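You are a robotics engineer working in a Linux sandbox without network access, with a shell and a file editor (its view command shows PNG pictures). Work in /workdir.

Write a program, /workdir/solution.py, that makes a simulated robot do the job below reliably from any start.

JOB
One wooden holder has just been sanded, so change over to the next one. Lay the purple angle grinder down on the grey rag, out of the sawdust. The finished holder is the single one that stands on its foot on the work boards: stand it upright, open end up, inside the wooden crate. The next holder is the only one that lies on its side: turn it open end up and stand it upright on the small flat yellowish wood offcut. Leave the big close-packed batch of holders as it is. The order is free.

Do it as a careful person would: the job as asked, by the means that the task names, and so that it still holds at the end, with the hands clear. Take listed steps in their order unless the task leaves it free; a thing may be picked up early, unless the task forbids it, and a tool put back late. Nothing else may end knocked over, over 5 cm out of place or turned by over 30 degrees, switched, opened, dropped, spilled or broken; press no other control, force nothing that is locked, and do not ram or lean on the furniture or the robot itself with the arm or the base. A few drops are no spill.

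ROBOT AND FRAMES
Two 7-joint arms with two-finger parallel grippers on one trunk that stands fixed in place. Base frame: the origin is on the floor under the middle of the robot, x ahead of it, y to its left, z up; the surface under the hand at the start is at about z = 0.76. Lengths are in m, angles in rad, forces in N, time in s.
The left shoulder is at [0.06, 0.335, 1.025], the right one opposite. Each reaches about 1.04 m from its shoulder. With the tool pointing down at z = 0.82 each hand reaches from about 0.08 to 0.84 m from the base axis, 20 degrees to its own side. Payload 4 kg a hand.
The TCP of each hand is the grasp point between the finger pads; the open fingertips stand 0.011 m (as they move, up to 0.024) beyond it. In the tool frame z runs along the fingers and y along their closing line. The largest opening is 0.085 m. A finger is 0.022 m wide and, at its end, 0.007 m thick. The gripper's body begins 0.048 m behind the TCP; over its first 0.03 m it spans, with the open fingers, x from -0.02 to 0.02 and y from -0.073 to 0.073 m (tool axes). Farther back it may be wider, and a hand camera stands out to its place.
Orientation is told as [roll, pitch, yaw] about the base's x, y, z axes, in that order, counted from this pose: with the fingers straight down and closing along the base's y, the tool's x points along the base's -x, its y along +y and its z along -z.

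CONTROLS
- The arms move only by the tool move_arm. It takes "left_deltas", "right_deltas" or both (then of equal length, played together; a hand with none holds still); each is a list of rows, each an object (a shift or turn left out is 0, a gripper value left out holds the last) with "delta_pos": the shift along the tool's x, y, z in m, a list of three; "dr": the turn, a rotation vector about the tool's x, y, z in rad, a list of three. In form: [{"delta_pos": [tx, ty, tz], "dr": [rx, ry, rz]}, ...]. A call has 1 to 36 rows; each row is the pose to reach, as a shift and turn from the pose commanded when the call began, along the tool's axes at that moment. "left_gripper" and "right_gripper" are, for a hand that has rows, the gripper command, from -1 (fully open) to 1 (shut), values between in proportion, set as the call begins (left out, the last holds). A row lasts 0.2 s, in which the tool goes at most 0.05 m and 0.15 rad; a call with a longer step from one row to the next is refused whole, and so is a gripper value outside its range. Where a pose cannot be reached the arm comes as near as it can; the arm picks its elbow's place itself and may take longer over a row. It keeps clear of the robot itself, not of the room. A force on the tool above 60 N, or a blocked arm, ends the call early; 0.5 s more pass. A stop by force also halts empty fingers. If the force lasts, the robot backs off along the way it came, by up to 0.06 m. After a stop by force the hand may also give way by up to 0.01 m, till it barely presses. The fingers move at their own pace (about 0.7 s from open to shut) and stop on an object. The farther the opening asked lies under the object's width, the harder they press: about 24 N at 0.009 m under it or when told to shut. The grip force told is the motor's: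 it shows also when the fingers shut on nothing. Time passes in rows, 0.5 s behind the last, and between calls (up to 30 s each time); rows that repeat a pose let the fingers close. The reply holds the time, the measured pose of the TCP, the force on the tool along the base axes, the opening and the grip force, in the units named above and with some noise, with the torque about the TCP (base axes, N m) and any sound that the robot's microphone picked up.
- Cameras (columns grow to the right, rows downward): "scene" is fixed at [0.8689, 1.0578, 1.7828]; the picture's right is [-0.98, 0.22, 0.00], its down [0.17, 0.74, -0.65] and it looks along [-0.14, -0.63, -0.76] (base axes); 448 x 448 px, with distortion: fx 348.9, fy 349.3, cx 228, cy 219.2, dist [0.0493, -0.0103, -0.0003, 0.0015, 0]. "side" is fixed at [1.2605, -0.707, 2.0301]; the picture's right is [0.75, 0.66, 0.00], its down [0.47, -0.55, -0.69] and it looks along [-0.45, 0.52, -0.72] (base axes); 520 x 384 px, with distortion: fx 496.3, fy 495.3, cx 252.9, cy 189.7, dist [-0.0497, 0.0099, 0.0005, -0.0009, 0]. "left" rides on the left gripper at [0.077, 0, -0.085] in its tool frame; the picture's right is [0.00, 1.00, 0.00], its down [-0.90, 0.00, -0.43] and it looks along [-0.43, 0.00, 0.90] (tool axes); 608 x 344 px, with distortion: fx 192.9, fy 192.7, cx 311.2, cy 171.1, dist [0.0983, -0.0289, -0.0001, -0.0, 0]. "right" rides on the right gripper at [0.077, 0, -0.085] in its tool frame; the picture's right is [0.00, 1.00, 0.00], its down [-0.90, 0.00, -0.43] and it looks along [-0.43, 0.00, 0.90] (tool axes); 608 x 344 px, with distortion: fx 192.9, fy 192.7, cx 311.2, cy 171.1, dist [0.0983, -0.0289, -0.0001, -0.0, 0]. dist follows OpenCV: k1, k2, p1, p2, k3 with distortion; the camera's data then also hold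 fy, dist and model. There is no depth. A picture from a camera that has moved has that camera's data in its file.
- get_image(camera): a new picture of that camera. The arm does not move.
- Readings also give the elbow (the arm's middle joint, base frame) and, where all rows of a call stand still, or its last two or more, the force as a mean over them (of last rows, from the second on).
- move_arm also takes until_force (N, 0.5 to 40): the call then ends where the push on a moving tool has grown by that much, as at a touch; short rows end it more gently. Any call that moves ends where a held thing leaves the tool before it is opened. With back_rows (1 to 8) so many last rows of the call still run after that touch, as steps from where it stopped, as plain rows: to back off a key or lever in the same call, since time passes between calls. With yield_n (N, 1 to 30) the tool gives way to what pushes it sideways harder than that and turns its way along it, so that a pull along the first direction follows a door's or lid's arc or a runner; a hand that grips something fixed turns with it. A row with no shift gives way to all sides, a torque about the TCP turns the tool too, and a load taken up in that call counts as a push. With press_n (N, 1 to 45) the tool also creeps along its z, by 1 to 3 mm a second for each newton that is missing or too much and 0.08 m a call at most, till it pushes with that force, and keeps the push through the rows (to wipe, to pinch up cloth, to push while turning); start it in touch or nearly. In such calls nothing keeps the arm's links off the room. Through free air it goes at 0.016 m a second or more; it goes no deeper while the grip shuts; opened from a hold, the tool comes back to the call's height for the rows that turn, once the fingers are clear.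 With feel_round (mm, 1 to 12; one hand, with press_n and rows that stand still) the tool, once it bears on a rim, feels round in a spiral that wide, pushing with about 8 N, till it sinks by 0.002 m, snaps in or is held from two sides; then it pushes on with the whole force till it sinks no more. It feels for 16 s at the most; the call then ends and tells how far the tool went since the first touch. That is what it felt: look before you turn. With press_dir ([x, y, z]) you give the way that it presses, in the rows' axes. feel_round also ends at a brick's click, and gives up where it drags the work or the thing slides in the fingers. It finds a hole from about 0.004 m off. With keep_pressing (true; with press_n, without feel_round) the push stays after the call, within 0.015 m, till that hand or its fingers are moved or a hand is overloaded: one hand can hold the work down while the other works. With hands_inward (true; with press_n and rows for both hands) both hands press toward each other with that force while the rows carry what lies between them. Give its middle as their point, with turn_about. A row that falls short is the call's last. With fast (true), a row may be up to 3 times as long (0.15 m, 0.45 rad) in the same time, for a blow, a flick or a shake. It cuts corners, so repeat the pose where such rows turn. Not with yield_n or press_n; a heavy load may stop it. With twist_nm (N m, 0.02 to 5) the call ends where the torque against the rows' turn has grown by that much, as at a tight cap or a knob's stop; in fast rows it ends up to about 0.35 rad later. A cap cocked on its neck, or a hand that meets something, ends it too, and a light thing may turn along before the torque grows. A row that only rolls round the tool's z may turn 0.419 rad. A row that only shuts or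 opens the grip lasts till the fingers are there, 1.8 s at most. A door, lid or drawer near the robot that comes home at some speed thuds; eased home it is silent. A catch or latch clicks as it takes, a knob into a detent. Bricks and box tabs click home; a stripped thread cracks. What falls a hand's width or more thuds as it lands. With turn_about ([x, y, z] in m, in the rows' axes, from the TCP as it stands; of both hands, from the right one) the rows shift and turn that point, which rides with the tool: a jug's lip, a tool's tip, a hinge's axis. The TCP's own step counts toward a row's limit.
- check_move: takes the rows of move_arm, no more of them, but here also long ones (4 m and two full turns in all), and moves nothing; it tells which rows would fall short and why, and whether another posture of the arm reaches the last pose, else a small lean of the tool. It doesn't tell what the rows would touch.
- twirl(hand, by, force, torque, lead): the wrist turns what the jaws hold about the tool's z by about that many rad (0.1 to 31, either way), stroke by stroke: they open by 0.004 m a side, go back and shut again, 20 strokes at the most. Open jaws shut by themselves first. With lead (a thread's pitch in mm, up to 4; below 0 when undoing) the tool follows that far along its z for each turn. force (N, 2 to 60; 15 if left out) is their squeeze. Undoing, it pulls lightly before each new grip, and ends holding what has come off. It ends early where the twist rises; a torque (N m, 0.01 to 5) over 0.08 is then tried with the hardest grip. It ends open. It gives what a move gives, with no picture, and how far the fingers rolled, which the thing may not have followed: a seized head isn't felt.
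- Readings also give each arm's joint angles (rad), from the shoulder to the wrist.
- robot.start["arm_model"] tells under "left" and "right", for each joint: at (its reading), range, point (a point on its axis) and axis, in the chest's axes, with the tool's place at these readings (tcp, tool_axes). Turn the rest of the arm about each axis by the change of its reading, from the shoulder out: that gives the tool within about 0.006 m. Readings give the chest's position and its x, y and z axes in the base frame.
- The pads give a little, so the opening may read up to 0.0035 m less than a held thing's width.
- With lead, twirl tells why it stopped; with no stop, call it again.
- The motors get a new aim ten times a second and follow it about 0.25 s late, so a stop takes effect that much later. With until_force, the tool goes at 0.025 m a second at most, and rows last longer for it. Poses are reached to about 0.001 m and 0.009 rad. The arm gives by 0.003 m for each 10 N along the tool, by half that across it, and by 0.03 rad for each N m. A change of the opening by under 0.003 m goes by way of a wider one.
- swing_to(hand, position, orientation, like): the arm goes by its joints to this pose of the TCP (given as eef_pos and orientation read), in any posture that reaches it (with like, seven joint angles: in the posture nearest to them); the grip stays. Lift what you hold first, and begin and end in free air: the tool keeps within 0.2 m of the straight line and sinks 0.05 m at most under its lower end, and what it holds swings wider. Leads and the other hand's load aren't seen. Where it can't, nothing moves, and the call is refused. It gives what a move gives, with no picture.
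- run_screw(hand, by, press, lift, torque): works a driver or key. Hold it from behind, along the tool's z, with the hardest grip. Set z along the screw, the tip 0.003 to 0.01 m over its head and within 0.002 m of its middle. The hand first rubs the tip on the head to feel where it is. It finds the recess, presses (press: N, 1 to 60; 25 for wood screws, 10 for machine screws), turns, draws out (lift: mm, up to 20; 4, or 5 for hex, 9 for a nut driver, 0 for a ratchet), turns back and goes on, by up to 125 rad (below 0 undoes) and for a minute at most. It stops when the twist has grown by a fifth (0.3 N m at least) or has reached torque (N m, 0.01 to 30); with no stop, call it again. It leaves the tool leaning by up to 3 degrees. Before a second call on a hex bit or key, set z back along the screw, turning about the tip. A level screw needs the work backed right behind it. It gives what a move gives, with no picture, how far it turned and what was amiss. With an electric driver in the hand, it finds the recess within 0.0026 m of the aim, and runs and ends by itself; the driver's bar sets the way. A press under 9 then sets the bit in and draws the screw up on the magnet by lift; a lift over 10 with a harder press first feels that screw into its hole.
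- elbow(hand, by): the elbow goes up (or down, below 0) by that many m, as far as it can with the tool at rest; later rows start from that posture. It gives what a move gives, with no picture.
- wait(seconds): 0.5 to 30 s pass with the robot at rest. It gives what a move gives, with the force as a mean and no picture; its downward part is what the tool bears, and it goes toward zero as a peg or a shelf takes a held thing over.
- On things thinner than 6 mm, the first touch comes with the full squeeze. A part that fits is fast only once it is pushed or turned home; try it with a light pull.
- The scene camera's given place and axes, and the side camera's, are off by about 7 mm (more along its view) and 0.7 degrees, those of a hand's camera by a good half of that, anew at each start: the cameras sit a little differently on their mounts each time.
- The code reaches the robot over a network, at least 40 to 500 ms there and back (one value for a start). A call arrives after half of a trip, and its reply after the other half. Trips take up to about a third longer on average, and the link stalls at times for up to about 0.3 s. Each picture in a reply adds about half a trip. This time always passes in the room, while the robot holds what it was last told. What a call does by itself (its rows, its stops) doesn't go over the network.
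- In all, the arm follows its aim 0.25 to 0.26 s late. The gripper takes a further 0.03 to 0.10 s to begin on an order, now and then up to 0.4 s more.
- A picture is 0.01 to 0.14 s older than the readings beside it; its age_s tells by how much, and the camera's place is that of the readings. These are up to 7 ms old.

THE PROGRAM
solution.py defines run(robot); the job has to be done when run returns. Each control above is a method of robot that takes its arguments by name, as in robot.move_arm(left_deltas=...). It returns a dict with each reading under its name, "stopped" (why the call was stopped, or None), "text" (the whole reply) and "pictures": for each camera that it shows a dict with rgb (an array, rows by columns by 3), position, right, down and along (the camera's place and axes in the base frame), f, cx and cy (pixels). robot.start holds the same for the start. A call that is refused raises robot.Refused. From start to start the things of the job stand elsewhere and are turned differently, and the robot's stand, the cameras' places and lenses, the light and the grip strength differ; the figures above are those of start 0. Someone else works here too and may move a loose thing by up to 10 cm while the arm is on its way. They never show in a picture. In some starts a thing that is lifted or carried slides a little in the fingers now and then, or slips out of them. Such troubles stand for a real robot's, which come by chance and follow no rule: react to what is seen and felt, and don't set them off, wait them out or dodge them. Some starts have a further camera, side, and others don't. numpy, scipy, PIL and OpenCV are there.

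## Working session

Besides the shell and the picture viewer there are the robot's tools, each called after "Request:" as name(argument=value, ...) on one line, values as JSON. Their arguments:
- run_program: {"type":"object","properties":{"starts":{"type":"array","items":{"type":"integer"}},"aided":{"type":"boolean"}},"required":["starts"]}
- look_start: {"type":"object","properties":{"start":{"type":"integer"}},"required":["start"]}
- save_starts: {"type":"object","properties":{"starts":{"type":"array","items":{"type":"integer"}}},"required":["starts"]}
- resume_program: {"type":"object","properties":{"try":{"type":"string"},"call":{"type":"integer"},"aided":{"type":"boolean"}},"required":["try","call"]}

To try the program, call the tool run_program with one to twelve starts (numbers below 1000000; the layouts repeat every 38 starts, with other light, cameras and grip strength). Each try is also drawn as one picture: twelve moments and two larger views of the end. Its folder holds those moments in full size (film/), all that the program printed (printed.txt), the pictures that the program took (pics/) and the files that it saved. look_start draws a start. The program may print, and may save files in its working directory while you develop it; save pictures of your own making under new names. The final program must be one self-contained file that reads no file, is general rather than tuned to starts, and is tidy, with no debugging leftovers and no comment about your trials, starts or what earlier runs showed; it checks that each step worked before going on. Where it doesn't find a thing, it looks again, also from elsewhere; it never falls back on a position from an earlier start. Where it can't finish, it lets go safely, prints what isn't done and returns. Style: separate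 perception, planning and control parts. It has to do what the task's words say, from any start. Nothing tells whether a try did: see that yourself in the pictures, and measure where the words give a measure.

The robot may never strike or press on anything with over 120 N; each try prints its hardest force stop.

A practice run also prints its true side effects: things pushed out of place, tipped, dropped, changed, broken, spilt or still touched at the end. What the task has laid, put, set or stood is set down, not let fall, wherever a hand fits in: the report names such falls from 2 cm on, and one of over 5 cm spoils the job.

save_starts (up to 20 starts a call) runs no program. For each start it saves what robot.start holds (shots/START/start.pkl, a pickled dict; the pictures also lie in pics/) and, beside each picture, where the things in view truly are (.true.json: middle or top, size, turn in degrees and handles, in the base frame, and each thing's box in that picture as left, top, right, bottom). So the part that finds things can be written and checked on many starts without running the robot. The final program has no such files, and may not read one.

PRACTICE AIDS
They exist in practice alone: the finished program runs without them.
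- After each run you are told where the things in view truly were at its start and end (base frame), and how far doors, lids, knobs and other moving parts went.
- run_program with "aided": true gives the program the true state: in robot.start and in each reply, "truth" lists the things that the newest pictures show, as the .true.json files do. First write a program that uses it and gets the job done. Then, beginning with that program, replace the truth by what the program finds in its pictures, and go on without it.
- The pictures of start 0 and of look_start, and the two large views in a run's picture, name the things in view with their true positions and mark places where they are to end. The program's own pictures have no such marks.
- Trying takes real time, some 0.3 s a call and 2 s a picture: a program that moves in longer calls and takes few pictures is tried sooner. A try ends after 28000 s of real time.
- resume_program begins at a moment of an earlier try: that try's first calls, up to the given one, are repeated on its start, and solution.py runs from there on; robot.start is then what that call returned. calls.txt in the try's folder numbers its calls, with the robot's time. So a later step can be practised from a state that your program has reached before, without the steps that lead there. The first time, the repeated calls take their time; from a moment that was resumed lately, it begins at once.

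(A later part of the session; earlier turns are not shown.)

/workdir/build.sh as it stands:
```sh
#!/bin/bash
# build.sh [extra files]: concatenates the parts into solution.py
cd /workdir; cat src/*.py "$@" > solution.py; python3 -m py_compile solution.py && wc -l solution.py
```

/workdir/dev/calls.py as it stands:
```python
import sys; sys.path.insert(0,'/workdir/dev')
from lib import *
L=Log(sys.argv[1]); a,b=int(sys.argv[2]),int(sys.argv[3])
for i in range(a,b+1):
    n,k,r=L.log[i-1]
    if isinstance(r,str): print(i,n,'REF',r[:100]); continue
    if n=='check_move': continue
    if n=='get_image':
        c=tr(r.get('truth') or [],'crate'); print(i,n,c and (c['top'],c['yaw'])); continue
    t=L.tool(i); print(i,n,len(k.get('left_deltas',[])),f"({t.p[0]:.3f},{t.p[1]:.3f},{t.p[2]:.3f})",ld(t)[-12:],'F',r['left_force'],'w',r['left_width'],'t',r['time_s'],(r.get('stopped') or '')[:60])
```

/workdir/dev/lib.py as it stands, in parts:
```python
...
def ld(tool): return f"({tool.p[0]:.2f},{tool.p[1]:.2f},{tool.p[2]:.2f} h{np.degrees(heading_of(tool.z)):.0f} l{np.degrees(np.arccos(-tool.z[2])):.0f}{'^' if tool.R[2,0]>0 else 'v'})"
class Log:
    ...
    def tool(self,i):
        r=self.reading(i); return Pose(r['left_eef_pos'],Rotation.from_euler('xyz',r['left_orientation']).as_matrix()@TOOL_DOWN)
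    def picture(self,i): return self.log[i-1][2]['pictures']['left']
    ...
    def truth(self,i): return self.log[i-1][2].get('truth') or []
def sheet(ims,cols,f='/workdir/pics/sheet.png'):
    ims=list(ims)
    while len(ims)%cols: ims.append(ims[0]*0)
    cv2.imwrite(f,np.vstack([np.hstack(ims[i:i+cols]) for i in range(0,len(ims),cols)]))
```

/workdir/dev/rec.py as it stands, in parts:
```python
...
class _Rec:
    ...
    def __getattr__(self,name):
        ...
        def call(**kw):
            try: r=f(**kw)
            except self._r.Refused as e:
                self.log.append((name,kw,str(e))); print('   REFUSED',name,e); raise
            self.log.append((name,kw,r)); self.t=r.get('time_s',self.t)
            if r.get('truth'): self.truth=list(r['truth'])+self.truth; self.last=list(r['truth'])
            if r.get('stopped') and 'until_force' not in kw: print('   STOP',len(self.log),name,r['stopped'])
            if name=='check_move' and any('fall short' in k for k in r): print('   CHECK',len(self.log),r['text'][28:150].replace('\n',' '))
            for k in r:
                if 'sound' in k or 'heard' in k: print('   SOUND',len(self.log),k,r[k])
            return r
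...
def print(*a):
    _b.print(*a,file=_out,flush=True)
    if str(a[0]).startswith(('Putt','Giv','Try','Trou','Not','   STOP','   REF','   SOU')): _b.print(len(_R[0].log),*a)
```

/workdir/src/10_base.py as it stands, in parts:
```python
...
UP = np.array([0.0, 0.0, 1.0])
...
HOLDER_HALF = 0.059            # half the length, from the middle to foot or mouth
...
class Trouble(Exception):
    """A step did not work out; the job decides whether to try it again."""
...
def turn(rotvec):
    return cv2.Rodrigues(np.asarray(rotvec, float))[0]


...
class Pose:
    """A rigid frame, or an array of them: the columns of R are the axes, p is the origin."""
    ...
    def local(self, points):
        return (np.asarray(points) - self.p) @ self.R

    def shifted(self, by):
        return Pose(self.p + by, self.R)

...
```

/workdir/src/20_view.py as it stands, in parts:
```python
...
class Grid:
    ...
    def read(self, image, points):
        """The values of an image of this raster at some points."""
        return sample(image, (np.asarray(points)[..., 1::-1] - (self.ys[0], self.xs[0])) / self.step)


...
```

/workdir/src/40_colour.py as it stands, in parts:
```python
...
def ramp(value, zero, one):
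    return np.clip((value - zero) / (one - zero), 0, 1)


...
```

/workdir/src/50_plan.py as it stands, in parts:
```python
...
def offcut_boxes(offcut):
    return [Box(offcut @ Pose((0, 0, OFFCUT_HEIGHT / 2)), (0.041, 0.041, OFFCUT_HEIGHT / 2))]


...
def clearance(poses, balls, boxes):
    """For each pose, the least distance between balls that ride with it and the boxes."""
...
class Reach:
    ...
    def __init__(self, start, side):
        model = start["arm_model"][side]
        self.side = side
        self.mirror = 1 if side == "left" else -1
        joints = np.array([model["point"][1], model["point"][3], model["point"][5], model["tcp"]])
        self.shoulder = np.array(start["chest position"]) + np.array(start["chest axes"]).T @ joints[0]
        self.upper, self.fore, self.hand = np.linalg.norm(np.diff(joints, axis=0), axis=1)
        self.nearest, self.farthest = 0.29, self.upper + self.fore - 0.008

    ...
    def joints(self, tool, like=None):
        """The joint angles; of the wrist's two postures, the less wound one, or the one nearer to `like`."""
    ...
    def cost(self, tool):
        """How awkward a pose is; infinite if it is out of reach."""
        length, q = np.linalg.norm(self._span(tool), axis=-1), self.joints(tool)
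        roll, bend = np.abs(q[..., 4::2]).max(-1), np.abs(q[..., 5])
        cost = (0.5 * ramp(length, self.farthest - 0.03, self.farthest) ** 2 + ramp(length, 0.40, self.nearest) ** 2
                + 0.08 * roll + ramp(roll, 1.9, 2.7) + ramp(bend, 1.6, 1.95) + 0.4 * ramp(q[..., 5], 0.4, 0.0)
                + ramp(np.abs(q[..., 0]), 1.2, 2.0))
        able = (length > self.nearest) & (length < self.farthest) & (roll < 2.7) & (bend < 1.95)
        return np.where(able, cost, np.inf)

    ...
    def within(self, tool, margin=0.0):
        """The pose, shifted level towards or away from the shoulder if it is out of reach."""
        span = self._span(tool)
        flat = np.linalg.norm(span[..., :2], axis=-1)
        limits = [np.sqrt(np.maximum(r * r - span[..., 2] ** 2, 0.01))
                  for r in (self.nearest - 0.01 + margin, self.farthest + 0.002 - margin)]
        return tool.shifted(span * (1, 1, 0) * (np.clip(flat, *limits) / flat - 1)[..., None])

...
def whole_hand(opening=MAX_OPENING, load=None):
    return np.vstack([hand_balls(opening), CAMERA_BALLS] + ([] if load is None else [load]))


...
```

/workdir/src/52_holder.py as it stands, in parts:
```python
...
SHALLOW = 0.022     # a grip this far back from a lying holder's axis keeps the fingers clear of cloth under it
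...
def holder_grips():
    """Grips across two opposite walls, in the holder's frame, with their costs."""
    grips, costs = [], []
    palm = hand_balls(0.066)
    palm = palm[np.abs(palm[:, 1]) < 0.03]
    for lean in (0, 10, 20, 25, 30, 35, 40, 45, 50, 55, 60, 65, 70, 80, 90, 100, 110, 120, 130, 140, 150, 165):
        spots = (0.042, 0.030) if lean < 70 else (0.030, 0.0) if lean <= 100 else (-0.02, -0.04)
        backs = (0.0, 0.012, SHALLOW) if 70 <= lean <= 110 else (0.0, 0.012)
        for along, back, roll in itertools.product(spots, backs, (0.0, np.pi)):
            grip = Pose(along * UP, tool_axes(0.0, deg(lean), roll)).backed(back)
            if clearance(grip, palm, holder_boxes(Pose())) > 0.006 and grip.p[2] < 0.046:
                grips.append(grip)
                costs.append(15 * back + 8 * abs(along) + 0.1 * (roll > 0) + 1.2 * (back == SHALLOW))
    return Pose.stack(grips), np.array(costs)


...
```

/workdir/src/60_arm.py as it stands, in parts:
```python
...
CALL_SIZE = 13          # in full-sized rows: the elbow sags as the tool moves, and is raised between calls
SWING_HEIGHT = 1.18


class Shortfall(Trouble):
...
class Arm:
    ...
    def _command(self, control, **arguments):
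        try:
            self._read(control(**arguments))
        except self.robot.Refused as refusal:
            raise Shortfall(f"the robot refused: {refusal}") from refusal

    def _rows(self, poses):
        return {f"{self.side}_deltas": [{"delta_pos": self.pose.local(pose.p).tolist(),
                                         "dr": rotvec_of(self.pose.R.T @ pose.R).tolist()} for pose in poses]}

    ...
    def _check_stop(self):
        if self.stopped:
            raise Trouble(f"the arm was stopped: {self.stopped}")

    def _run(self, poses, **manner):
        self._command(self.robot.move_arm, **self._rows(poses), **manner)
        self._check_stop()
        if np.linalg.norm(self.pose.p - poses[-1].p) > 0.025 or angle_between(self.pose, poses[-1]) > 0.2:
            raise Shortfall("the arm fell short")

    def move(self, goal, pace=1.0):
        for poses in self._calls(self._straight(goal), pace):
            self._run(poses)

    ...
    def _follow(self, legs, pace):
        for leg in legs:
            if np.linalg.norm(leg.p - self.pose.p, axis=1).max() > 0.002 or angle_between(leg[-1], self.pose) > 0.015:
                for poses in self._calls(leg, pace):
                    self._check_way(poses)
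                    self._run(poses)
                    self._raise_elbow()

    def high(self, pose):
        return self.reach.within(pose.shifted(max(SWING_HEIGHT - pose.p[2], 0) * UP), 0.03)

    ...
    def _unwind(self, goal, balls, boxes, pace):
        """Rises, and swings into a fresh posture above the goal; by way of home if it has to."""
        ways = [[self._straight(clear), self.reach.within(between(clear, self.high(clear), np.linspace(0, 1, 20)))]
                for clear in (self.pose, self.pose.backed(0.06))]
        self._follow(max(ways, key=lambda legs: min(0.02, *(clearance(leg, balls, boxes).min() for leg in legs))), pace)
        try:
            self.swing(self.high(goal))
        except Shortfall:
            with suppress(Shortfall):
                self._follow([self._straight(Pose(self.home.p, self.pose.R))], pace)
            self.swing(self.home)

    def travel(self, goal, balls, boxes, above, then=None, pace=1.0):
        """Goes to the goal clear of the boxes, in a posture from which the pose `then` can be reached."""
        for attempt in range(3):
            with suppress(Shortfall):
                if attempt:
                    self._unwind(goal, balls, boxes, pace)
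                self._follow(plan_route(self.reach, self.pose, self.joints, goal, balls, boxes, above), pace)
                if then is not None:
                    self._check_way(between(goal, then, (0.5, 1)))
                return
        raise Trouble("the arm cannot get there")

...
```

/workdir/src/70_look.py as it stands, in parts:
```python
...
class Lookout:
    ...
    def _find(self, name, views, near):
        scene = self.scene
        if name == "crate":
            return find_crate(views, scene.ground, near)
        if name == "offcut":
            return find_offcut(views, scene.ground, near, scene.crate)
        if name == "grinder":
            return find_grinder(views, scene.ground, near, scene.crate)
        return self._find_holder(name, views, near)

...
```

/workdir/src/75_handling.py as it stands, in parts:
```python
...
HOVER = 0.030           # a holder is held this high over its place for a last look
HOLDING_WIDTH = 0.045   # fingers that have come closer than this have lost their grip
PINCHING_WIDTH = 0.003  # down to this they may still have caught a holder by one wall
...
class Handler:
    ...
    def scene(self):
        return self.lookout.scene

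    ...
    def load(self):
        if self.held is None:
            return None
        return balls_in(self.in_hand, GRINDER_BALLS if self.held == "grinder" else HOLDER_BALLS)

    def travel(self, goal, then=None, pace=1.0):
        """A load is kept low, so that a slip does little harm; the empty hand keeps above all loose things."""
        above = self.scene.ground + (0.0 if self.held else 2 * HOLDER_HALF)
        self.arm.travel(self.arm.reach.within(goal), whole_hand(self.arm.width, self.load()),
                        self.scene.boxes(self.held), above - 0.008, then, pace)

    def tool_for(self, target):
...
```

```bash
cd /workdir && python3 dev/calls.py 019_start22 262 273; python3 - <<'E'
import sys; sys.path.insert(0,'/workdir/dev')
from lib import *
L=Log('019_start22')
ids=[i for i in L.pics if 260<=i<=336]
print(ids)
for i in ids[:5]:
    T=[t for t in L.truth(i) if t['name'].startswith('rough')]
    print(i,L.tool(i).p,[(t['centre'],t['tilt'],L.tool(i).local(t['centre']).round(3)) for t in T])
for i in (280,282,285,296): 
    n,k,r=L.log[i-1]; print(i,r['text'][:600]); print(k['left_deltas'][-1])
ims=[cv2.resize(np.ascontiguousarray(L.picture(i)['rgb'][...,::-1]),None,fx=1.3,fy=1.3) for i in ids[:6]]
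sheet(ims,2)
E
```

```text
262 get_image ([0.888, 0.598, 0.794], -92.0)
263 move_arm 4 (0.592,0.664,0.884) 8 h-149 l7v) F [0.4, -0.2, -0.6] w 0.085 t 458.0 
264 move_arm 14 (0.585,0.660,0.816) 2 h-149 l7v) F [0.2, -0.8, 0.6] w 0.085 t 461.5 
265 move_arm 5 (0.585,0.660,0.817) 2 h-150 l7v) F [-0.6, -1.2, 2.8] w 0.0689 t 463.5 
266 get_image ([0.888, 0.598, 0.794], -92.0)
267 move_arm 5 (0.585,0.658,0.846) 5 h-150 l6v) F [-0.3, 0.9, -1.0] w 0.0649 t 465.2 
268 get_image ([0.888, 0.598, 0.794], -92.0)
269 wait 0 (0.584,0.658,0.846) 5 h-150 l7v) F [-0.3, -0.4, -0.9] w 0.0649 t 466.4 
271 move_arm 3 (0.585,0.658,0.865) 7 h-150 l7v) F [-0.3, -0.8, -1.7] w 0.0649 t 468.5 
273 move_arm 10 (0.495,0.563,0.905) 90 h41 l23^) F [0.7, 0.2, -1.3] w 0.0649 t 471.1 
[262, 266, 268, 274, 276, 320, 327]
262 [0.5933 0.6649 0.9049] [([0.862, 0.523, 0.853], 0, array([0.167, 0.257, 0.031])), ([0.585, 0.661, 0.814], 87, array([ 0.003, -0.001,  0.091]))]
266 [0.5851 0.6597 0.8173] [([0.862, 0.523, 0.853], 0, array([ 0.165,  0.258, -0.055])), ([0.585, 0.66, 0.814], 87, array([ 0.   , -0.   ,  0.003]))]
268 [0.5845 0.6582 0.846 ] [([0.862, 0.523, 0.853], 0, array([ 0.17 ,  0.257, -0.026])), ([0.586, 0.659, 0.838], 86, array([0.003, 0.   , 0.008]))]
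274 [0.4949 0.5627 0.9049] [([0.862, 0.523, 0.853], 0, array([0.209, 0.271, 0.148])), ([0.499, 0.566, 0.899], 56, array([0.002, 0.   , 0.008]))]
276 [0.4949 0.5631 0.9052] [([0.862, 0.523, 0.853], 0, array([0.208, 0.272, 0.148])), ([0.499, 0.567, 0.899], 56, array([ 0.003, -0.   ,  0.008]))]
280 time_s: 478.2
left_eef_pos: [0.6125, 0.6353, 0.9088]
left_orientation: [0.546, 0.85, -1.73]
left_force: [0.3, 0.2, 0.0]
left_ft_torque: [0.02, 0.02, 0.0]
left_width: 0.0649
left_grip_force: 29.7
left_joint angles: [-0.129, 0.641, 0.323, 2.065, -0.367, -0.475, -0.454]
left_elbow: [0.3092, 0.3675, 1.3603]
right_eef_pos: [0.4498, -0.4599, 1.2]
right_orientation: [0.002, 0.522, -3.14]
right_force: [0.3, -1.3, -1.3]
right_ft_torque: [0.03, 0.02, 0.0]
right_width: 0.0849
right_grip_force: 0.2
right_joint angles: [-0.424, -0.108, 0.072, 1.6, -0.25, 1.192, 0.538]
right_elbow: [0.0158, -0.313, 1.4393]

{'delta_pos': [0.11363981520901469, 0.023692076585318814, 0.07851439857328538], 'dr': [-0.1136040462850367, 0.5517299872644609, -0.42758227546692495]}
282 time_s: 482.0
left_eef_pos: [0.4273, 0.7476, 0.9332]
left_orientation: [-0.005, 1.372, -1.643]
left_force: [-0.7, 0.0, -0.5]
left_ft_torque: [0.0, -0.02, 0.01]
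left_width: 0.0695
left_grip_force: 30.6
left_joint angles: [0.234, 1.012, 0.808, 2.155, -1.236, -0.702, -0.091]
left_elbow: [0.4105, 0.2542, 1.2461]
right_eef_pos: [0.4499, -0.4598, 1.2]
right_orientation: [0.002, 0.522, -3.14]
right_force: [0.1, 0.4, -1.3]
right_ft_torque: [0.0, 0.0, -0.01]
right_width: 0.0849
right_grip_force: 0.1
right_joint angles: [-0.424, -0.108, 0.072, 1.6, -0.25, 1.192, 0.538]
right_elbow: [0.0158, -0.313, 1.43
{'delta_pos': [0.07355113291162488, -0.195084348704154, -0.06605130054901355], 'dr': [0.6175735891895897, 0.5235793837360218, 0.10260922579081133]}
285 time_s: 485.6
left_eef_pos: [0.4287, 0.7469, 0.9255]
left_orientation: [0.028, 1.368, -1.607]
left_force: [3.2, -9.2, 50.1]
left_ft_torque: [-1.41, 0.88, 0.26]
left_width: 0.0705
left_grip_force: 30.9
left_joint angles: [-0.169, 0.871, 0.211, 2.131, -1.239, -1.164, 0.086]
left_elbow: [0.3783, 0.3883, 1.2955]
right_eef_pos: [0.4492, -0.4615, 1.1995]
right_orientation: [0.0, 0.524, -3.14]
right_force: [0.1, -0.4, 0.1]
right_ft_torque: [-0.04, 0.02, -0.01]
right_width: 0.0849
right_grip_force: 0.0
right_joint angles: [-0.424, -0.108, 0.072, 1.6, -0.25, 1.192, 0.538]
right_elbow: [0.0158, -0.313, 
{'delta_pos': [-0.03806517518026152, -0.0011802879337295617, 0.007740535140044922], 'dr': [0.00012185939607564872, 0.003740141142760137, 0.0009927410496245435]}
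296 time_s: 501.6
left_eef_pos: [0.519, 0.4903, 0.9023]
left_orientation: [-0.167, 1.358, -1.986]
left_force: [-5.7, -9.7, 52.6]
left_ft_torque: [-1.27, 2.1, 0.28]
left_width: 0.0705
left_grip_force: 30.5
left_joint angles: [0.325, 0.939, -0.003, 1.981, -1.698, -1.384, 0.26]
left_elbow: [0.384, 0.2274, 1.2708]
right_eef_pos: [0.449, -0.4612, 1.1999]
right_orientation: [0.0, 0.524, -3.14]
right_force: [-0.6, -0.6, 1.0]
right_ft_torque: [0.0, -0.03, 0.01]
right_width: 0.0849
right_grip_force: 0.0
right_joint angles: [-0.424, -0.108, 0.072, 1.6, -0.25, 1.192, 0.538]
right_elbow: [0.0158, -0.313, 1.43
{'delta_pos': [-0.31344840221470655, 0.06642806239109694, 0.10252801959616659], 'dr': [-0.19181540711049236, -0.0002565561848125128, 0.03826922227122324]}
```

View /workdir/pics/sheet.png

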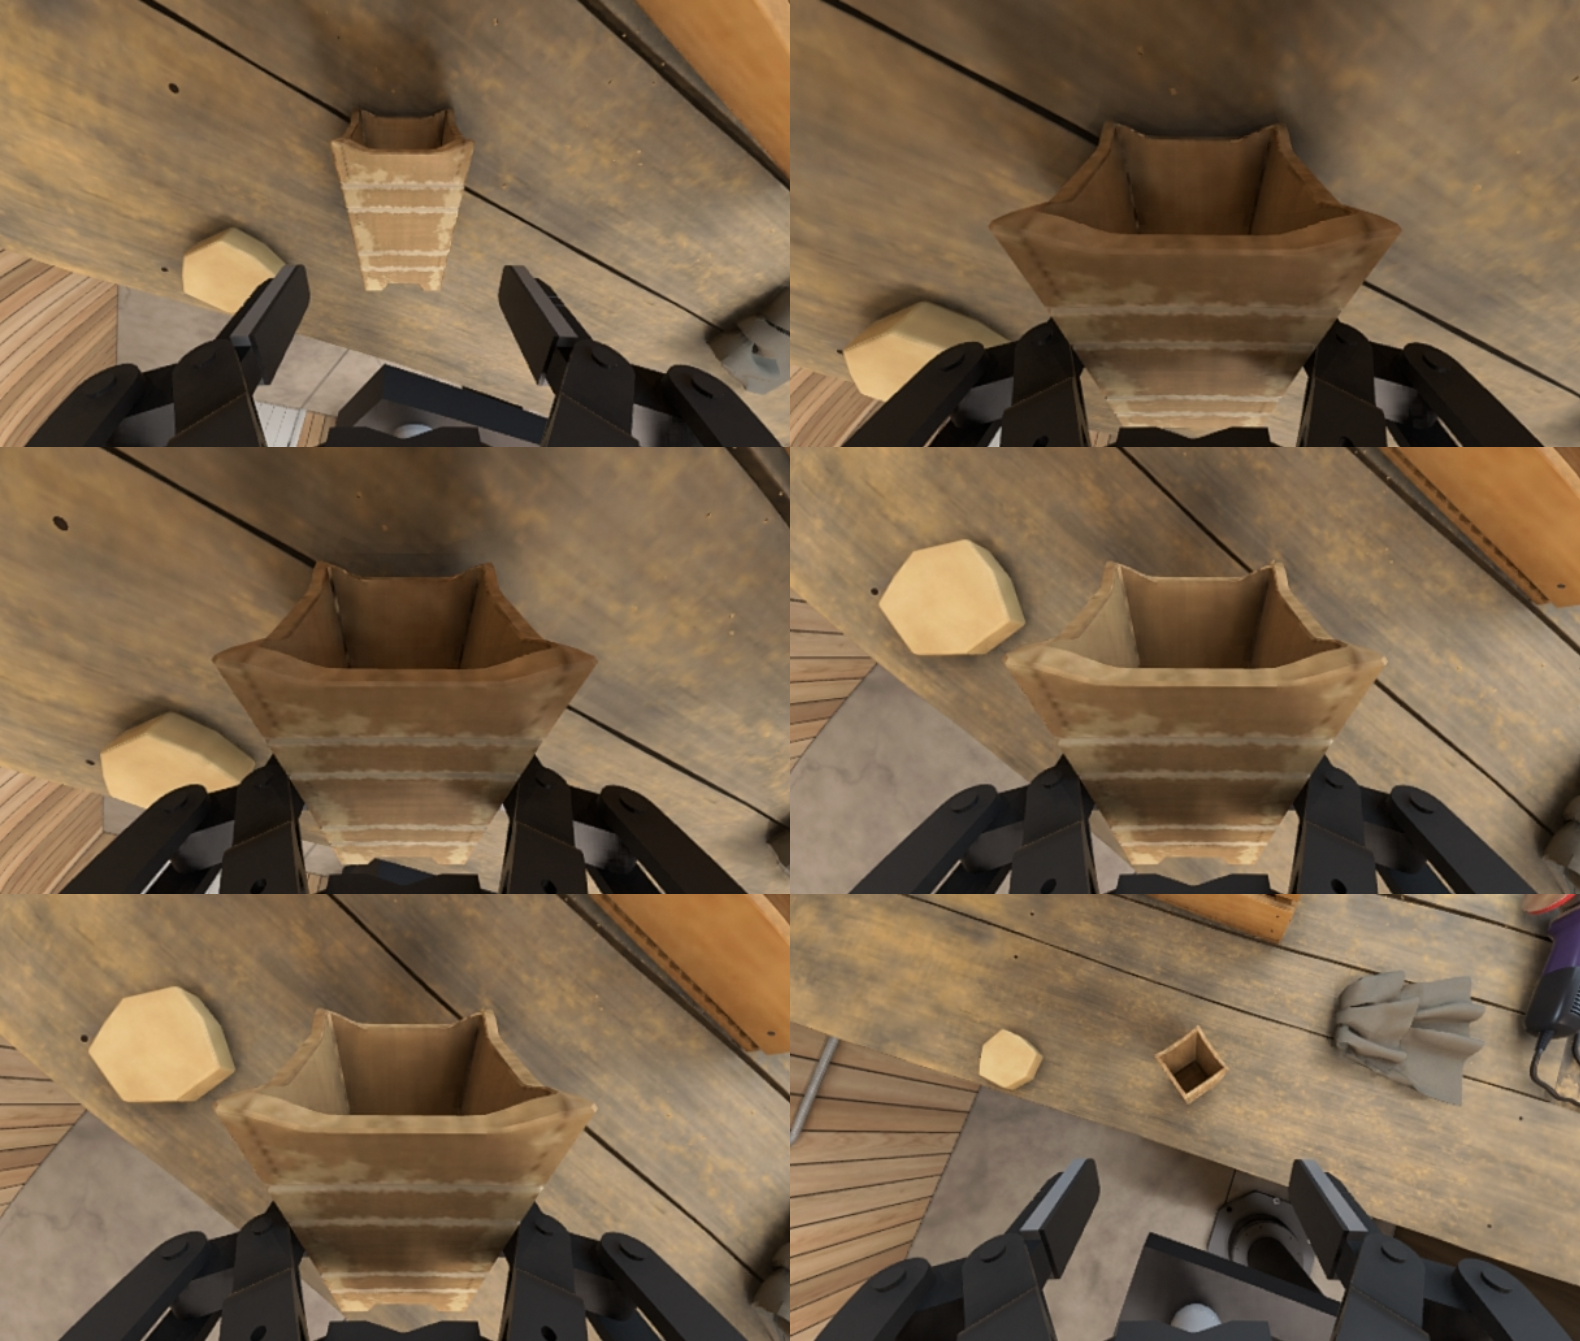

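```bash
cd /workdir && python3 - <<'E'
import sys,re; sys.path.insert(0,'/workdir/dev')
from lib import *
for d in sorted(glob.glob('runs/01[2-9]_*')):
    if not os.path.exists(d+'/log.pkl'): continue
    log=pickle.load(open(d+'/log.pkl','rb'))['log']
    F=[(np.linalg.norm(r['left_force']),i,n,r['left_force'],r['left_eef_pos'],r['left_width']) for i,(n,k,r) in enumerate(log,1) if isinstance(r,dict) and 'left_force' in r]
    F.sort(reverse=True)
    print(d[5:],[(round(f[0]),f[1],f[2][:4],round(f[5]*1000)) for f in F[:3]])
E
cat dev/t_plan.py
```

```text
012_start2 [(17, 239, 'move', 63), (15, 46, 'move', 0), (15, 240, 'move', 63)]
012_start22 [(16, 226, 'move', 64), (16, 227, 'move', 64), (11, 228, 'move', 64)]
012_start4 [(29, 143, 'move', 86), (20, 48, 'move', 0), (17, 443, 'move', 64)]
012_start5 [(16, 416, 'move', 64), (16, 417, 'move', 64), (13, 418, 'move', 64)]
013_start0 [(7, 44, 'move', 0), (7, 70, 'move', 0), (7, 126, 'move', 0)]
014_start0 [(6, 179, 'move', 64), (4, 293, 'move', 64), (3, 321, 'move', 70)]
014_start4 [(21, 43, 'move', 0), (13, 42, 'move', 0), (13, 44, 'move', 0)]
014_start9 [(13, 47, 'move', 0), (9, 419, 'move', 0), (8, 547, 'elbo', 64)]
015_start13 [(16, 200, 'move', 64), (14, 199, 'move', 65), (12, 201, 'move', 64)]
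015_start14 [(16, 244, 'move', 64), (15, 243, 'move', 65), (13, 245, 'move', 64)]
015_start16 [(15, 381, 'move', 65), (14, 42, 'move', 0), (13, 382, 'move', 63)]
015_start18 [(15, 348, 'move', 64), (13, 349, 'move', 64), (12, 45, 'move', 0)]
015_start21 [(16, 212, 'move', 64), (15, 211, 'move', 65), (13, 213, 'move', 64)]
015_start23 [(14, 253, 'move', 63), (14, 252, 'move', 64), (10, 254, 'move', 63)]
017_start10 [(16, 214, 'move', 65), (16, 215, 'move', 65), (12, 216, 'move', 65)]
017_start15 [(16, 217, 'move', 63), (14, 218, 'move', 63), (10, 219, 'move', 63)]
017_start17 [(16, 315, 'move', 65), (14, 51, 'move', 0), (14, 316, 'move', 63)]
017_start20 [(15, 238, 'move', 63), (14, 239, 'move', 63), (11, 240, 'move', 63)]
017_start25 [(15, 377, 'move', 65), (15, 376, 'move', 65), (12, 378, 'move', 65)]
017_start4 [(19, 45, 'move', 0), (16, 283, 'move', 63), (15, 282, 'move', 63)]
018_start1 [(3, 157, 'move', 76), (2, 318, 'move', 66), (2, 124, 'move', 65)]
018_start12 [(11, 43, 'move', 0), (8, 128, 'move', 0), (2, 95, 'move', 69)]
018_start19 [(4, 207, 'move', 73), (3, 165, 'move', 73), (2, 169, 'wait', 68)]
018_start26 [(4, 337, 'move', 70), (2, 479, 'move', 69), (2, 357, 'move', 69)]
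018_start3 [(3, 315, 'move', 66), (3, 191, 'move', 66), (3, 47, 'wait', 0)]
018_start7 [(4, 124, 'move', 72), (2, 48, 'wait', 69), (2, 44, 'move', 69)]
019_start2 [(16, 671, 'move', 65), (15, 714, 'move', 65), (15, 672, 'move', 64)]
019_start22 [(54, 296, 'move', 70), (51, 285, 'move', 70), (16, 574, 'move', 65)]
019_start5 [(16, 444, 'move', 65), (15, 406, 'move', 65), (15, 445, 'move', 65)]
019_start9 [(16, 531, 'move', 63), (16, 530, 'move', 64), (15, 572, 'move', 64)]
exec(open('/workdir/dev/lib.py').read())
os.chdir('/workdir')
def tryit(f):
    try: return f()
    except Trouble as e: return e
for s in map(int,sys.argv[1:]):
    S,st=true_scene(s); R=Reach(st,'left'); t=time.time(); out=[str(s)]
    sh=tryit(lambda:plan_crate_pull(R,S))
    if isinstance(sh,Trouble):
        sh=tryit(lambda:plan_crate_pull(R,replace(S,next=offcut_places(R,S).poses[6]))); out.append('NEXT FIRST')
    out.append(str(sh) if isinstance(sh,Trouble) else f'pull {np.linalg.norm(sh):.2f} {time.time()-t:.0f}s')
    for name,pl in (('finished',crate_places),('next',offcut_places)):
        if name=='finished' and isinstance(sh,Trouble): continue
        S1=replace(S,crate=S.crate.shifted(sh)) if name=='finished' else S
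        for k in range(4):
            p=tryit(lambda:plan_holder(R,S1,name,pl(R,S1)))
            if isinstance(p,Trouble): out.append(str(p)); break
            g=getattr(S1,name).inverse()@p.pick
            out.append(f'{name[0]} {p.kind} {ld(p.pick)} s{np.degrees(np.arccos(np.abs(g.inverse().R[1,:2]).max().clip(0,1))):.0f}')
            S1=replace(S1,**{name:p.target})
            if p.kind=='place': break
    S1=S
    for k in range(4):
        p=tryit(lambda:plan_grinder(R,S1))
        if isinstance(p,Trouble): out.append(str(p)); break
        out.append(f'g {ld(p.pick)}>{p.target.p[:2].round(3)} {np.degrees(p.target.yaw):.0f}'); S1=replace(S1,grinder=p.target)
        if p.kind=='place': break
    print(' | '.join(out),f'{time.time()-t:.0f}s',flush=True)
```

```bash
cd /workdir && python3 - <<'E'
import sys; sys.path.insert(0,'/workdir/dev')
from lib import *
L=Log('019_start22')
print(L.start['arm_model']['left']['range'])
for i in range(305,361):
    n,k,r=L.log[i-1]
    if isinstance(r,str): print(i,n,r); continue
    if n=='get_image': print(i,n); continue
    if n=='check_move':
        if any('fall short' in x for x in r):
            t=L.tool(i); d=k['left_deltas'][-1]; g=t@Pose(d['delta_pos'],turn(d['dr'])); print(i,n,'to',ld(g),r['text'][28:260].replace('\n',' '))
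        continue
    print(i,n,ld(L.tool(i)),np.round(r['left_joint angles'],2),np.round(r['left_elbow'],2))
E
```

```text
[[-3.05433, 3.05433], [-2.19911, 2.19911], [-3.05433, 3.05433], [0.03491, 2.53073], [-3.05433, 3.05433], [-2.04204, 2.04204], [-3.05433, 3.05433]]
305 move_arm (0.45,0.46,1.09 h75 l79^) [ 0.44  0.41 -0.04  2.11 -1.86 -1.55  0.6 ] [0.22 0.26 1.41]
306 move_arm (0.45,0.46,0.99 h75 l79^) [ 0.44  0.68 -0.04  2.17 -1.83 -1.47  0.29] [0.3  0.22 1.35]
307 move_arm (0.45,0.46,0.90 h75 l79^) [ 0.45  0.93 -0.04  2.15 -1.79 -1.42  0.06] [0.37 0.19 1.28]
308 move_arm (0.45,0.46,0.90 h75 l79^) [ 0.45  0.93 -0.04  2.15 -1.79 -1.42  0.06] [0.37 0.19 1.28]
309 move_arm (0.43,0.37,0.92 h75 l79^) [ 0.62  0.89 -0.12  2.07 -2.01 -1.53  0.13] [0.33 0.14 1.29]
311 move_arm (0.41,0.32,0.98 h75 l79^) [ 0.71  0.77 -0.18  1.98 -2.13 -1.7   0.27] [0.29 0.14 1.33]
313 move_arm (0.66,0.27,1.11 h4 l64^) [ 0.1   0.2  -0.18  2.02 -1.1  -0.36  0.21] [0.14 0.33 1.44]
315 move_arm (0.36,0.43,1.11 h18 l30^) [-0.76 -0.38 -0.22  2.06 -0.24  0.94  0.31] [-0.06  0.22  1.41]
316 elbow (0.36,0.43,1.11 h18 l30^) [-0.76 -0.38 -0.23  2.06 -0.24  0.95  0.31] [-0.06  0.22  1.42]
318 move_arm (0.36,0.43,1.11 h18 l30^) [-0.76 -0.39 -0.22  2.06 -0.24  0.95  0.3 ] [-0.06  0.22  1.42]
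319 elbow (0.36,0.43,1.11 h18 l30^) [-0.76 -0.39 -0.22  2.06 -0.24  0.95  0.3 ] [-0.06  0.22  1.42]
320 get_image
322 move_arm (0.41,0.26,1.03 h78 l45^) [-1.7  -1.34 -1.06  1.74 -0.62  1.49 -0.8 ] [ 0.1  -0.08  1.12]
323 elbow (0.41,0.26,1.03 h78 l45^) [-2.09 -0.41 -2.64  1.75  0.55  1.37 -2.13] [0.13 0.18 1.41]
325 move_arm (0.41,0.26,1.03 h78 l45^) [-2.08 -0.41 -2.64  1.75  0.54  1.37 -2.14] [0.13 0.17 1.41]
326 elbow (0.41,0.26,1.03 h78 l45^) [-2.25 -0.39 -2.87  1.76  0.61  1.41 -2.22] [0.15 0.19 1.42]
327 get_image
329 move_arm (0.34,0.39,0.98 h151 l31v) [-2.64 -0.47 -2.4   1.73  0.05  1.47 -0.45] [0.23 0.22 1.4 ]
330 elbow (0.34,0.39,0.98 h151 l31v) [-3.   -0.39 -2.94  1.74  0.21  1.48 -0.68] [0.22 0.29 1.41]
332 move_arm (0.32,0.46,0.98 h-115 l31v) [-3.06 -1.01 -1.44  1.72 -0.69  2.05  1.81] [0.41 0.29 1.24]
333 elbow (0.32,0.46,0.98 h-116 l31v) [-3.06 -1.   -1.44  1.72 -0.69  2.05  1.8 ] [0.41 0.29 1.24]
334 check_move to (0.30,0.61,1.03 h-42 l45^) row 1, 2, 3, 4, 5, 6, 7, 8, 9, 10, 11, 12, 13, 14, 15 (row 1: joint 1, 6 at its end (1 is at the shoulder); short by 0.007 m and 0.052 rad; another posture of the arm reaches the last pose)
335 check_move to (0.32,0.46,1.18 h-116 l31v) row 5, 6, 7, 8, 9 (row 5: joint 1, 6 at its end (1 is at the shoulder); short by 0.026 m and 0.0 rad; another posture of the arm reaches the last pose)
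336 check_move to (0.32,0.46,1.18 h-116 l31v) row 5, 6, 7, 8, 9 (row 5: joint 1, 6 at its end (1 is at the shoulder); short by 0.026 m and 0.0 rad; another posture of the arm reaches the last pose)
337 check_move to (0.30,0.73,1.00 h9 l15^) row 1, 2, 3, 4, 5, 6, 7, 8, 9, 10, 11, 12 (row 1: joint 1, 6 at its end (1 is at the shoulder); short by 0.013 m and 0.017 rad; another posture of the arm reaches the last pose)
338 check_move to (0.32,0.46,1.18 h-116 l31v) row 5, 6, 7, 8, 9 (row 5: joint 1, 6 at its end (1 is at the shoulder); short by 0.026 m and 0.0 rad; another posture of the arm reaches the last pose)
339 check_move to (0.32,0.46,1.18 h-116 l31v) row 5, 6, 7, 8, 9 (row 5: joint 1, 6 at its end (1 is at the shoulder); short by 0.026 m and 0.0 rad; another posture of the arm reaches the last pose)
340 get_image
341 check_move to (0.30,0.73,1.00 h9 l15^) row 1, 2, 3, 4, 5, 6, 7, 8, 9, 10, 11, 12 (row 1: joint 1, 6 at its end (1 is at the shoulder); short by 0.013 m and 0.017 rad; another posture of the arm reaches the last pose)
342 check_move to (0.32,0.46,1.18 h-116 l31v) row 5, 6, 7, 8, 9 (row 5: joint 1, 6 at its end (1 is at the shoulder); short by 0.026 m and 0.0 rad; another posture of the arm reaches the last pose)
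343 check_move to (0.32,0.46,1.18 h-116 l31v) row 5, 6, 7, 8, 9 (row 5: joint 1, 6 at its end (1 is at the shoulder); short by 0.026 m and 0.0 rad; another posture of the arm reaches the last pose)
345 move_arm (0.40,0.53,0.97 h-15 l4^) [-2.83 -0.94 -1.33  1.81 -0.97  1.63  0.66] [0.39 0.22 1.27]
346 elbow (0.40,0.52,0.97 h-15 l4^) [-3.02 -0.39 -2.14  1.81 -0.43  1.12  0.1 ] [0.22 0.3  1.41]
348 move_arm (0.48,0.59,0.96 h109 l30^) [-2.7  -0.99 -1.67  1.53 -0.56  1.18 -0.95] [0.38 0.17 1.25]
349 elbow (0.48,0.59,0.96 h109 l30^) [-3.06 -0.59 -2.56  1.55  0.24  1.05 -1.61] [0.3  0.29 1.37]
350 get_image
351 check_move to (0.44,0.71,1.01 h109 l15^) row 6, 7 (row 6: joint 1 at its end (1 is at the shoulder); short by 0.017 m and 0.035 rad; another posture of the arm reaches the last pose)
353 move_arm (0.49,0.58,1.18 h109 l30^) [-2.96 -0.54 -2.2   0.98  0.06  1.64 -1.24] [0.27 0.27 1.38]
354 elbow (0.49,0.58,1.18 h109 l30^) [-3.02 -0.51 -2.35  0.99  0.15  1.65 -1.3 ] [0.26 0.29 1.39]
355 swing_to (0.44,0.71,1.18 h109 l15^) [-0.64  0.51 -0.01  0.78  0.26  1.76 -1.2 ] [0.22 0.46 1.39]
357 move_arm (0.45,0.70,1.01 h109 l15^) [-0.62  0.51  0.02  1.33  0.26  1.23 -1.34] [0.22 0.45 1.39]
359 move_arm (0.44,0.71,1.01 h109 l15^) [-0.63  0.51  0.02  1.33  0.26  1.23 -1.33] [0.22 0.46 1.39]
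360 get_image
```

```bash
cd /workdir && python3 - <<'E'
import sys,re; sys.path.insert(0,'/workdir/dev')
from lib import *
for d in sorted(glob.glob('runs/01[5-9]_*')):
    if not os.path.exists(d+'/log.pkl'): continue
    log=pickle.load(open(d+'/log.pkl','rb'))['log']
    J=[(i,r['left_joint angles']) for i,(n,k,r) in enumerate(log,1) if isinstance(r,dict) and 'left_joint angles' in r and i>6]
    Q=np.array([j for i,j in J]); I=np.array([i for i,j in J])
    sw=[i for i,(n,k,r) in enumerate(log,1) if n=='swing_to' and i>6]
    ck=[i for i,(n,k,r) in enumerate(log,1) if n=='check_move' and isinstance(r,dict) and any('fall short' in x for x in r)]
    print(d[5:],'q1',np.abs(Q[:,0]).max().round(2),'q3',np.abs(Q[:,2]).max().round(2),I[np.abs(Q[:,2]).argmax()],'minlift',Q[:,1].min().round(2),I[Q[:,1].argmin()],'swings',sw,'checks',ck[:8])
E
```

```text
015_start13 q1 1.68 q3 1.08 154 minlift -0.12 254 swings [] checks []
015_start14 q1 1.7 q3 1.46 118 minlift -0.11 289 swings [] checks []
015_start16 q1 1.63 q3 1.32 248 minlift -0.12 427 swings [170] checks [167]
015_start18 q1 1.68 q3 1.02 62 minlift -0.11 396 swings [] checks []
015_start21 q1 1.8 q3 1.13 199 minlift -0.12 266 swings [] checks []
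015_start23 q1 1.71 q3 1.52 59 minlift -0.11 307 swings [] checks []
017_start10 q1 1.7 q3 1.05 178 minlift -0.32 246 swings [] checks []
017_start15 q1 1.68 q3 1.02 177 minlift -0.13 264 swings [] checks []
017_start17 q1 1.72 q3 1.42 68 minlift -0.12 366 swings [] checks []
017_start20 q1 1.76 q3 1.37 63 minlift -0.11 289 swings [] checks []
017_start25 q1 2.08 q3 2.48 271 minlift -0.64 270 swings [138, 141, 142, 145] checks [135]
017_start4 q1 1.71 q3 1.49 317 minlift -0.11 329 swings [] checks []
018_start1 q1 1.3 q3 1.05 111 minlift -0.11 366 swings [] checks []
018_start12 q1 1.7 q3 0.99 56 minlift -0.11 311 swings [] checks []
018_start19 q1 1.32 q3 1.2 69 minlift -0.11 254 swings [] checks []
018_start26 q1 1.77 q3 1.18 58 minlift -0.11 598 swings [] checks []
018_start3 q1 1.25 q3 0.7 91 minlift -0.11 437 swings [] checks []
018_start7 q1 1.52 q3 0.8 106 minlift -0.16 160 swings [] checks []
019_start2 q1 1.83 q3 1.4 61 minlift -0.1 765 swings [] checks []
019_start22 q1 3.06 q3 2.94 330 minlift -1.34 322 swings [290, 293, 301, 304, 355, 512] checks [334, 335, 336, 337, 338, 339, 341, 342]
019_start5 q1 2.74 q3 2.89 327 minlift -0.78 286 swings [344] checks [341]
019_start9 q1 2.21 q3 2.73 385 minlift -0.95 372 swings [] checks []
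```

```bash
cd /workdir && python3 - <<'E'
def sub(f,a,b,n=1):
    s=open(f).read(); assert s.count(a)==1,(f,a,s.count(a)); open(f,'w').write(s.replace(a,b))
f='src/60_arm.py'
sub(f,'''SWING_HEIGHT = 1.18
''','''SWING_HEIGHT = 1.18
JAM_FORCE = 30.0        # N: more than any load here asks for
''')
sub(f,'''        self._command(self.robot.move_arm, **self._rows(poses), **manner)
        self._check_stop()
        if np.linalg.norm''','''        start = self.pose
        self._command(self.robot.move_arm, **self._rows(poses), **manner)
        self._check_stop()
        if np.linalg.norm(self.force) > JAM_FORCE:
            self.pose = poses[-1]    # rows count from the commanded pose
            self._command(self.robot.move_arm, **self._rows([*poses[-2::-1], start]))
            raise Trouble("the hand has run into something")
        if np.linalg.norm''')
sub(f,'''        self._follow(max(ways, key=lambda legs: min(0.02, *(clearance(leg, balls, boxes).min() for leg in legs))), pace)
        try:
''','''        try:
            self._follow(max(ways, key=lambda legs: min(0.02, *(clearance(leg, balls, boxes).min() for leg in legs))), pace)
        except Shortfall:
            with suppress(Shortfall):
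                self.move(self.high(self.pose), 0.5)
            if self.pose.p[2] < SWING_HEIGHT - 0.05:
                raise
        try:
''')
sub(f,'''        for attempt in range(3):
            with suppress(Shortfall):
                if attempt:
''','''        wound_up = abs(self.joints[2]) > 1.9 and not self.shut
        for attempt in range(3):
            with suppress(Shortfall):
                if attempt or wound_up:
''')
f='src/50_plan.py'
sub(f,'''                + ramp(np.abs(q[..., 0]), 1.2, 2.0))''','''                + ramp(np.abs(q[..., 0]), 1.2, 2.0) + 2 * ramp(q[..., 1], 0.15, -0.35))''')
f='src/52_holder.py'
sub(f,'''    """Grips across two opposite walls, in the holder's frame, with their costs."""
''','''    """Grips across two opposite walls, in the holder's frame, with their costs.

    Held by its middle, an upright holder could slide down a long way without falling out."""
''')
sub(f,'''0.1 * (roll > 0) + 1.2 * (back == SHALLOW))''','''0.1 * (roll > 0) + 1.2 * (back == SHALLOW) + (along == 0))''')
f='src/75_handling.py'
sub(f,'''        above = self.scene.ground + (0.0 if self.held else 2 * HOLDER_HALF)
        self.arm.travel(self.arm.reach.within(goal), whole_hand(self.arm.width, self.load()),
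                        self.scene.boxes(self.held), above - 0.008, then, pace)
''','''        scene = self.scene
        above = scene.ground + (0.0 if self.held else 2 * HOLDER_HALF)
        boxes = scene.boxes(self.held) + (offcut_boxes(scene.offcut.shifted(SAG * UP)) if self.held else [])
        self.arm.travel(self.arm.reach.within(goal), whole_hand(self.arm.width, self.load()), boxes, above - 0.008,
                        then, pace)
''')
sub(f,'''HOLDING_WIDTH = 0.045 ''','''SAG = 0.020             # more room over the light offcut, for a holder that slides down in the fingers on the way
HOLDING_WIDTH = 0.045 ''')
E
(timeout 560 python3 dev/t_plan.py 0 1 2 3 4 5 6 7 8 9 10 11 12 13 > /tmp/a.txt 2>&1 &  timeout 560 python3 dev/t_plan.py 14 15 16 17 18 19 20 21 22 23 24 25 26 27 > /tmp/b.txt 2>&1; wait); cat /tmp/a.txt /tmp/b.txt | sed 's/| g .*//'
```

```text
0 | pull 0.00 2s | f place (1.02,0.22,0.88 h-21 l55^) s8 | n rest (0.64,0.80,0.81 h106 l23^) s4 | n place (0.49,0.86,0.82 h-45 l7^) s0 
1 | pull 0.00 1s | f place (0.97,0.19,0.88 h18 l50^) s4 | n rest (0.64,0.80,0.82 h110 l33^) s0 | n place (0.56,0.77,0.82 h-60 l7^) s0 
2 | pull 0.10 14s | f place (0.76,0.23,0.88 h-32 l35^) s0 | n rest (0.64,0.80,0.82 h110 l33^) s0 | n place (0.59,0.77,0.82 h-60 l7^) s0 
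3 | pull 0.00 4s | f place (0.87,0.12,0.88 h-29 l30^) s0 | n rest (0.64,0.80,0.82 h106 l23^) s4 | n place (0.35,0.91,0.82 h-30 l7^) s0 
4 | pull 0.20 9s | f place (0.86,0.19,0.88 h38 l40^) s0 | n slide (0.69,0.84,0.82 h91 l44^) s14 | n rest (0.63,0.80,0.82 h110 l33^) s0 | n place (0.65,0.63,0.82 h-75 l7^) s0 
5 | pull 0.00 6s | f place (0.90,0.29,0.88 h40 l40^) s0 | n slide (0.63,0.85,0.83 h85 l14^) s6 | n rest (0.53,0.87,0.82 h110 l13^) s0 | n place (0.42,0.88,0.82 h-30 l7^) s0 
6 | pull 0.00 2s | f place (0.90,0.12,0.88 h12 l40^) s0 | n rest (0.64,0.80,0.82 h110 l33^) s0 | n place (0.59,0.73,0.82 h-60 l7^) s0 
7 | pull 0.00 2s | f place (0.93,0.14,0.88 h21 l45^) s8 | n rest (0.64,0.80,0.82 h110 l33^) s0 | n place (0.49,0.86,0.82 h-45 l7^) s0 
8 | pull 0.00 2s | f place (0.85,0.13,0.88 h16 l35^) s0 | n rest (0.64,0.80,0.81 h110 l23^) s0 | n place (0.49,0.86,0.82 h-45 l7^) s0 
9 | pull 0.10 8s | f place (0.85,0.16,0.87 h-16 l25^) s0 | n rest (0.64,0.80,0.82 h110 l33^) s0 | n place (0.56,0.77,0.82 h-60 l7^) s0 
10 | pull 0.00 5s | f place (0.90,0.18,0.88 h22 l35^) s0 | n slide (0.63,0.85,0.83 h85 l14^) s6 | n rest (0.57,0.84,0.82 h110 l13^) s0 | n place (0.52,0.83,0.82 h-45 l7^) s0 
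11 | pull 0.00 2s | f place (0.85,0.10,0.88 h6 l35^) s0 | n rest (0.64,0.80,0.82 h110 l33^) s0 | n place (0.56,0.77,0.82 h-60 l7^) s0 
12 | pull 0.06 6s | f place (0.84,0.15,0.88 h44 l40^) s0 | n rest (0.64,0.80,0.82 h110 l33^) s0 | n place (0.56,0.77,0.82 h-60 l7^) s0 
13 | pull 0.00 1s | f place (0.75,0.11,0.88 h-18 l35^) s0 | n rest (0.64,0.80,0.82 h110 l33^) s0 | n place (0.35,0.91,0.82 h-30 l7^) s0 
14 | pull 0.08 3s | f place (0.80,0.23,0.88 h-34 l35^) s0 | n rest (0.64,0.80,0.82 h110 l33^) s0 | n place (0.49,0.83,0.82 h-45 l7^) s0 
15 | pull 0.00 1s | f rest (0.87,0.13,0.88 h39 l50^) s0 | f place (0.64,0.42,0.88 h-15 l35^) s0 | n rest (0.64,0.80,0.82 h110 l33^) s0 | n place (0.56,0.77,0.82 h-60 l7^) s0 
16 | pull 0.14 7s | f rest (1.00,0.18,0.88 h18 l65^) s0 | f place (0.86,0.20,0.88 h-45 l30^) s0 | n rest (0.64,0.80,0.82 h110 l33^) s0 | n place (0.56,0.77,0.82 h-60 l7^) s0 
17 | pull 0.12 14s | f place (1.01,0.12,0.88 h-17 l55^) s0 | n rest (0.64,0.80,0.82 h110 l33^) s0 | n place (0.59,0.73,0.82 h-60 l7^) s0 
18 | pull 0.14 9s | f place (0.98,0.13,0.88 h0 l50^) s0 | n rest (0.64,0.80,0.82 h110 l33^) s0 | n place (0.56,0.77,0.82 h-60 l7^) s0 
19 | pull 0.00 2s | f rest (0.97,0.14,0.88 h25 l70^) s4 | f place (0.83,0.16,0.88 h-45 l35^) s0 | n rest (0.64,0.80,0.82 h110 l33^) s0 | n place (0.45,0.86,0.82 h-45 l7^) s0 
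20 | pull 0.00 2s | f place (0.89,0.11,0.88 h-22 l50^) s0 | n slide (0.63,0.85,0.83 h85 l14^) s6 | n rest (0.59,0.81,0.82 h110 l23^) s0 | n place (0.49,0.83,0.82 h-45 l7^) s0 
21 | pull 0.00 1s | f rest (1.04,0.17,0.87 h-23 l80^) s0 | f place (0.92,0.20,0.88 h-15 l45^) s0 | n rest (0.64,0.80,0.82 h110 l33^) s0 | n place (0.59,0.77,0.82 h-60 l7^) s0 
22 | pull 0.00 1s | f place (0.93,0.23,0.88 h-32 l40^) s0 | n slide (0.68,0.85,0.83 h67 l18^) s12 | n rest (0.61,0.80,0.82 h110 l13^) s0 | n place (0.60,0.73,0.83 h-45 l32^) s0 
23 | pull 0.08 9s | f rest (1.02,0.15,0.87 h-37 l80^) s4 | f place (0.89,0.15,0.88 h-15 l35^) s0 | n rest (0.64,0.75,0.82 h110 l23^) s0 | n place (0.56,0.78,0.82 h-60 l7^) s0 
24 | pull 0.08 5s | f place (0.95,0.22,0.88 h-44 l50^) s4 | n rest (0.62,0.80,0.82 h106 l13^) s4 | n place (0.55,0.81,0.82 h-45 l7^) s0 
25 | pull 0.00 2s | f rest (1.05,0.20,0.88 h-18 l65^) s4 | f place (0.89,0.20,0.88 h0 l35^) s0 | n rest (0.64,0.80,0.81 h110 l23^) s0 | n place (0.49,0.86,0.82 h-45 l7^) s0 
26 | pull 0.08 6s | f place (0.76,0.14,0.88 h-35 l30^) s0 | n rest (0.65,0.78,0.81 h110 l23^) s0 | n place (0.52,0.83,0.82 h-45 l7^) s0 
27 | pull 0.00 1s | f place (0.76,0.10,0.88 h0 l40^) s0 | n rest (0.64,0.80,0.82 h110 l33^) s0 | n place (0.56,0.77,0.82 h-60 l7^) s0 
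```

```bash
cd /workdir && ./build.sh dev/rec.py
```

```text
2567 solution.py
```

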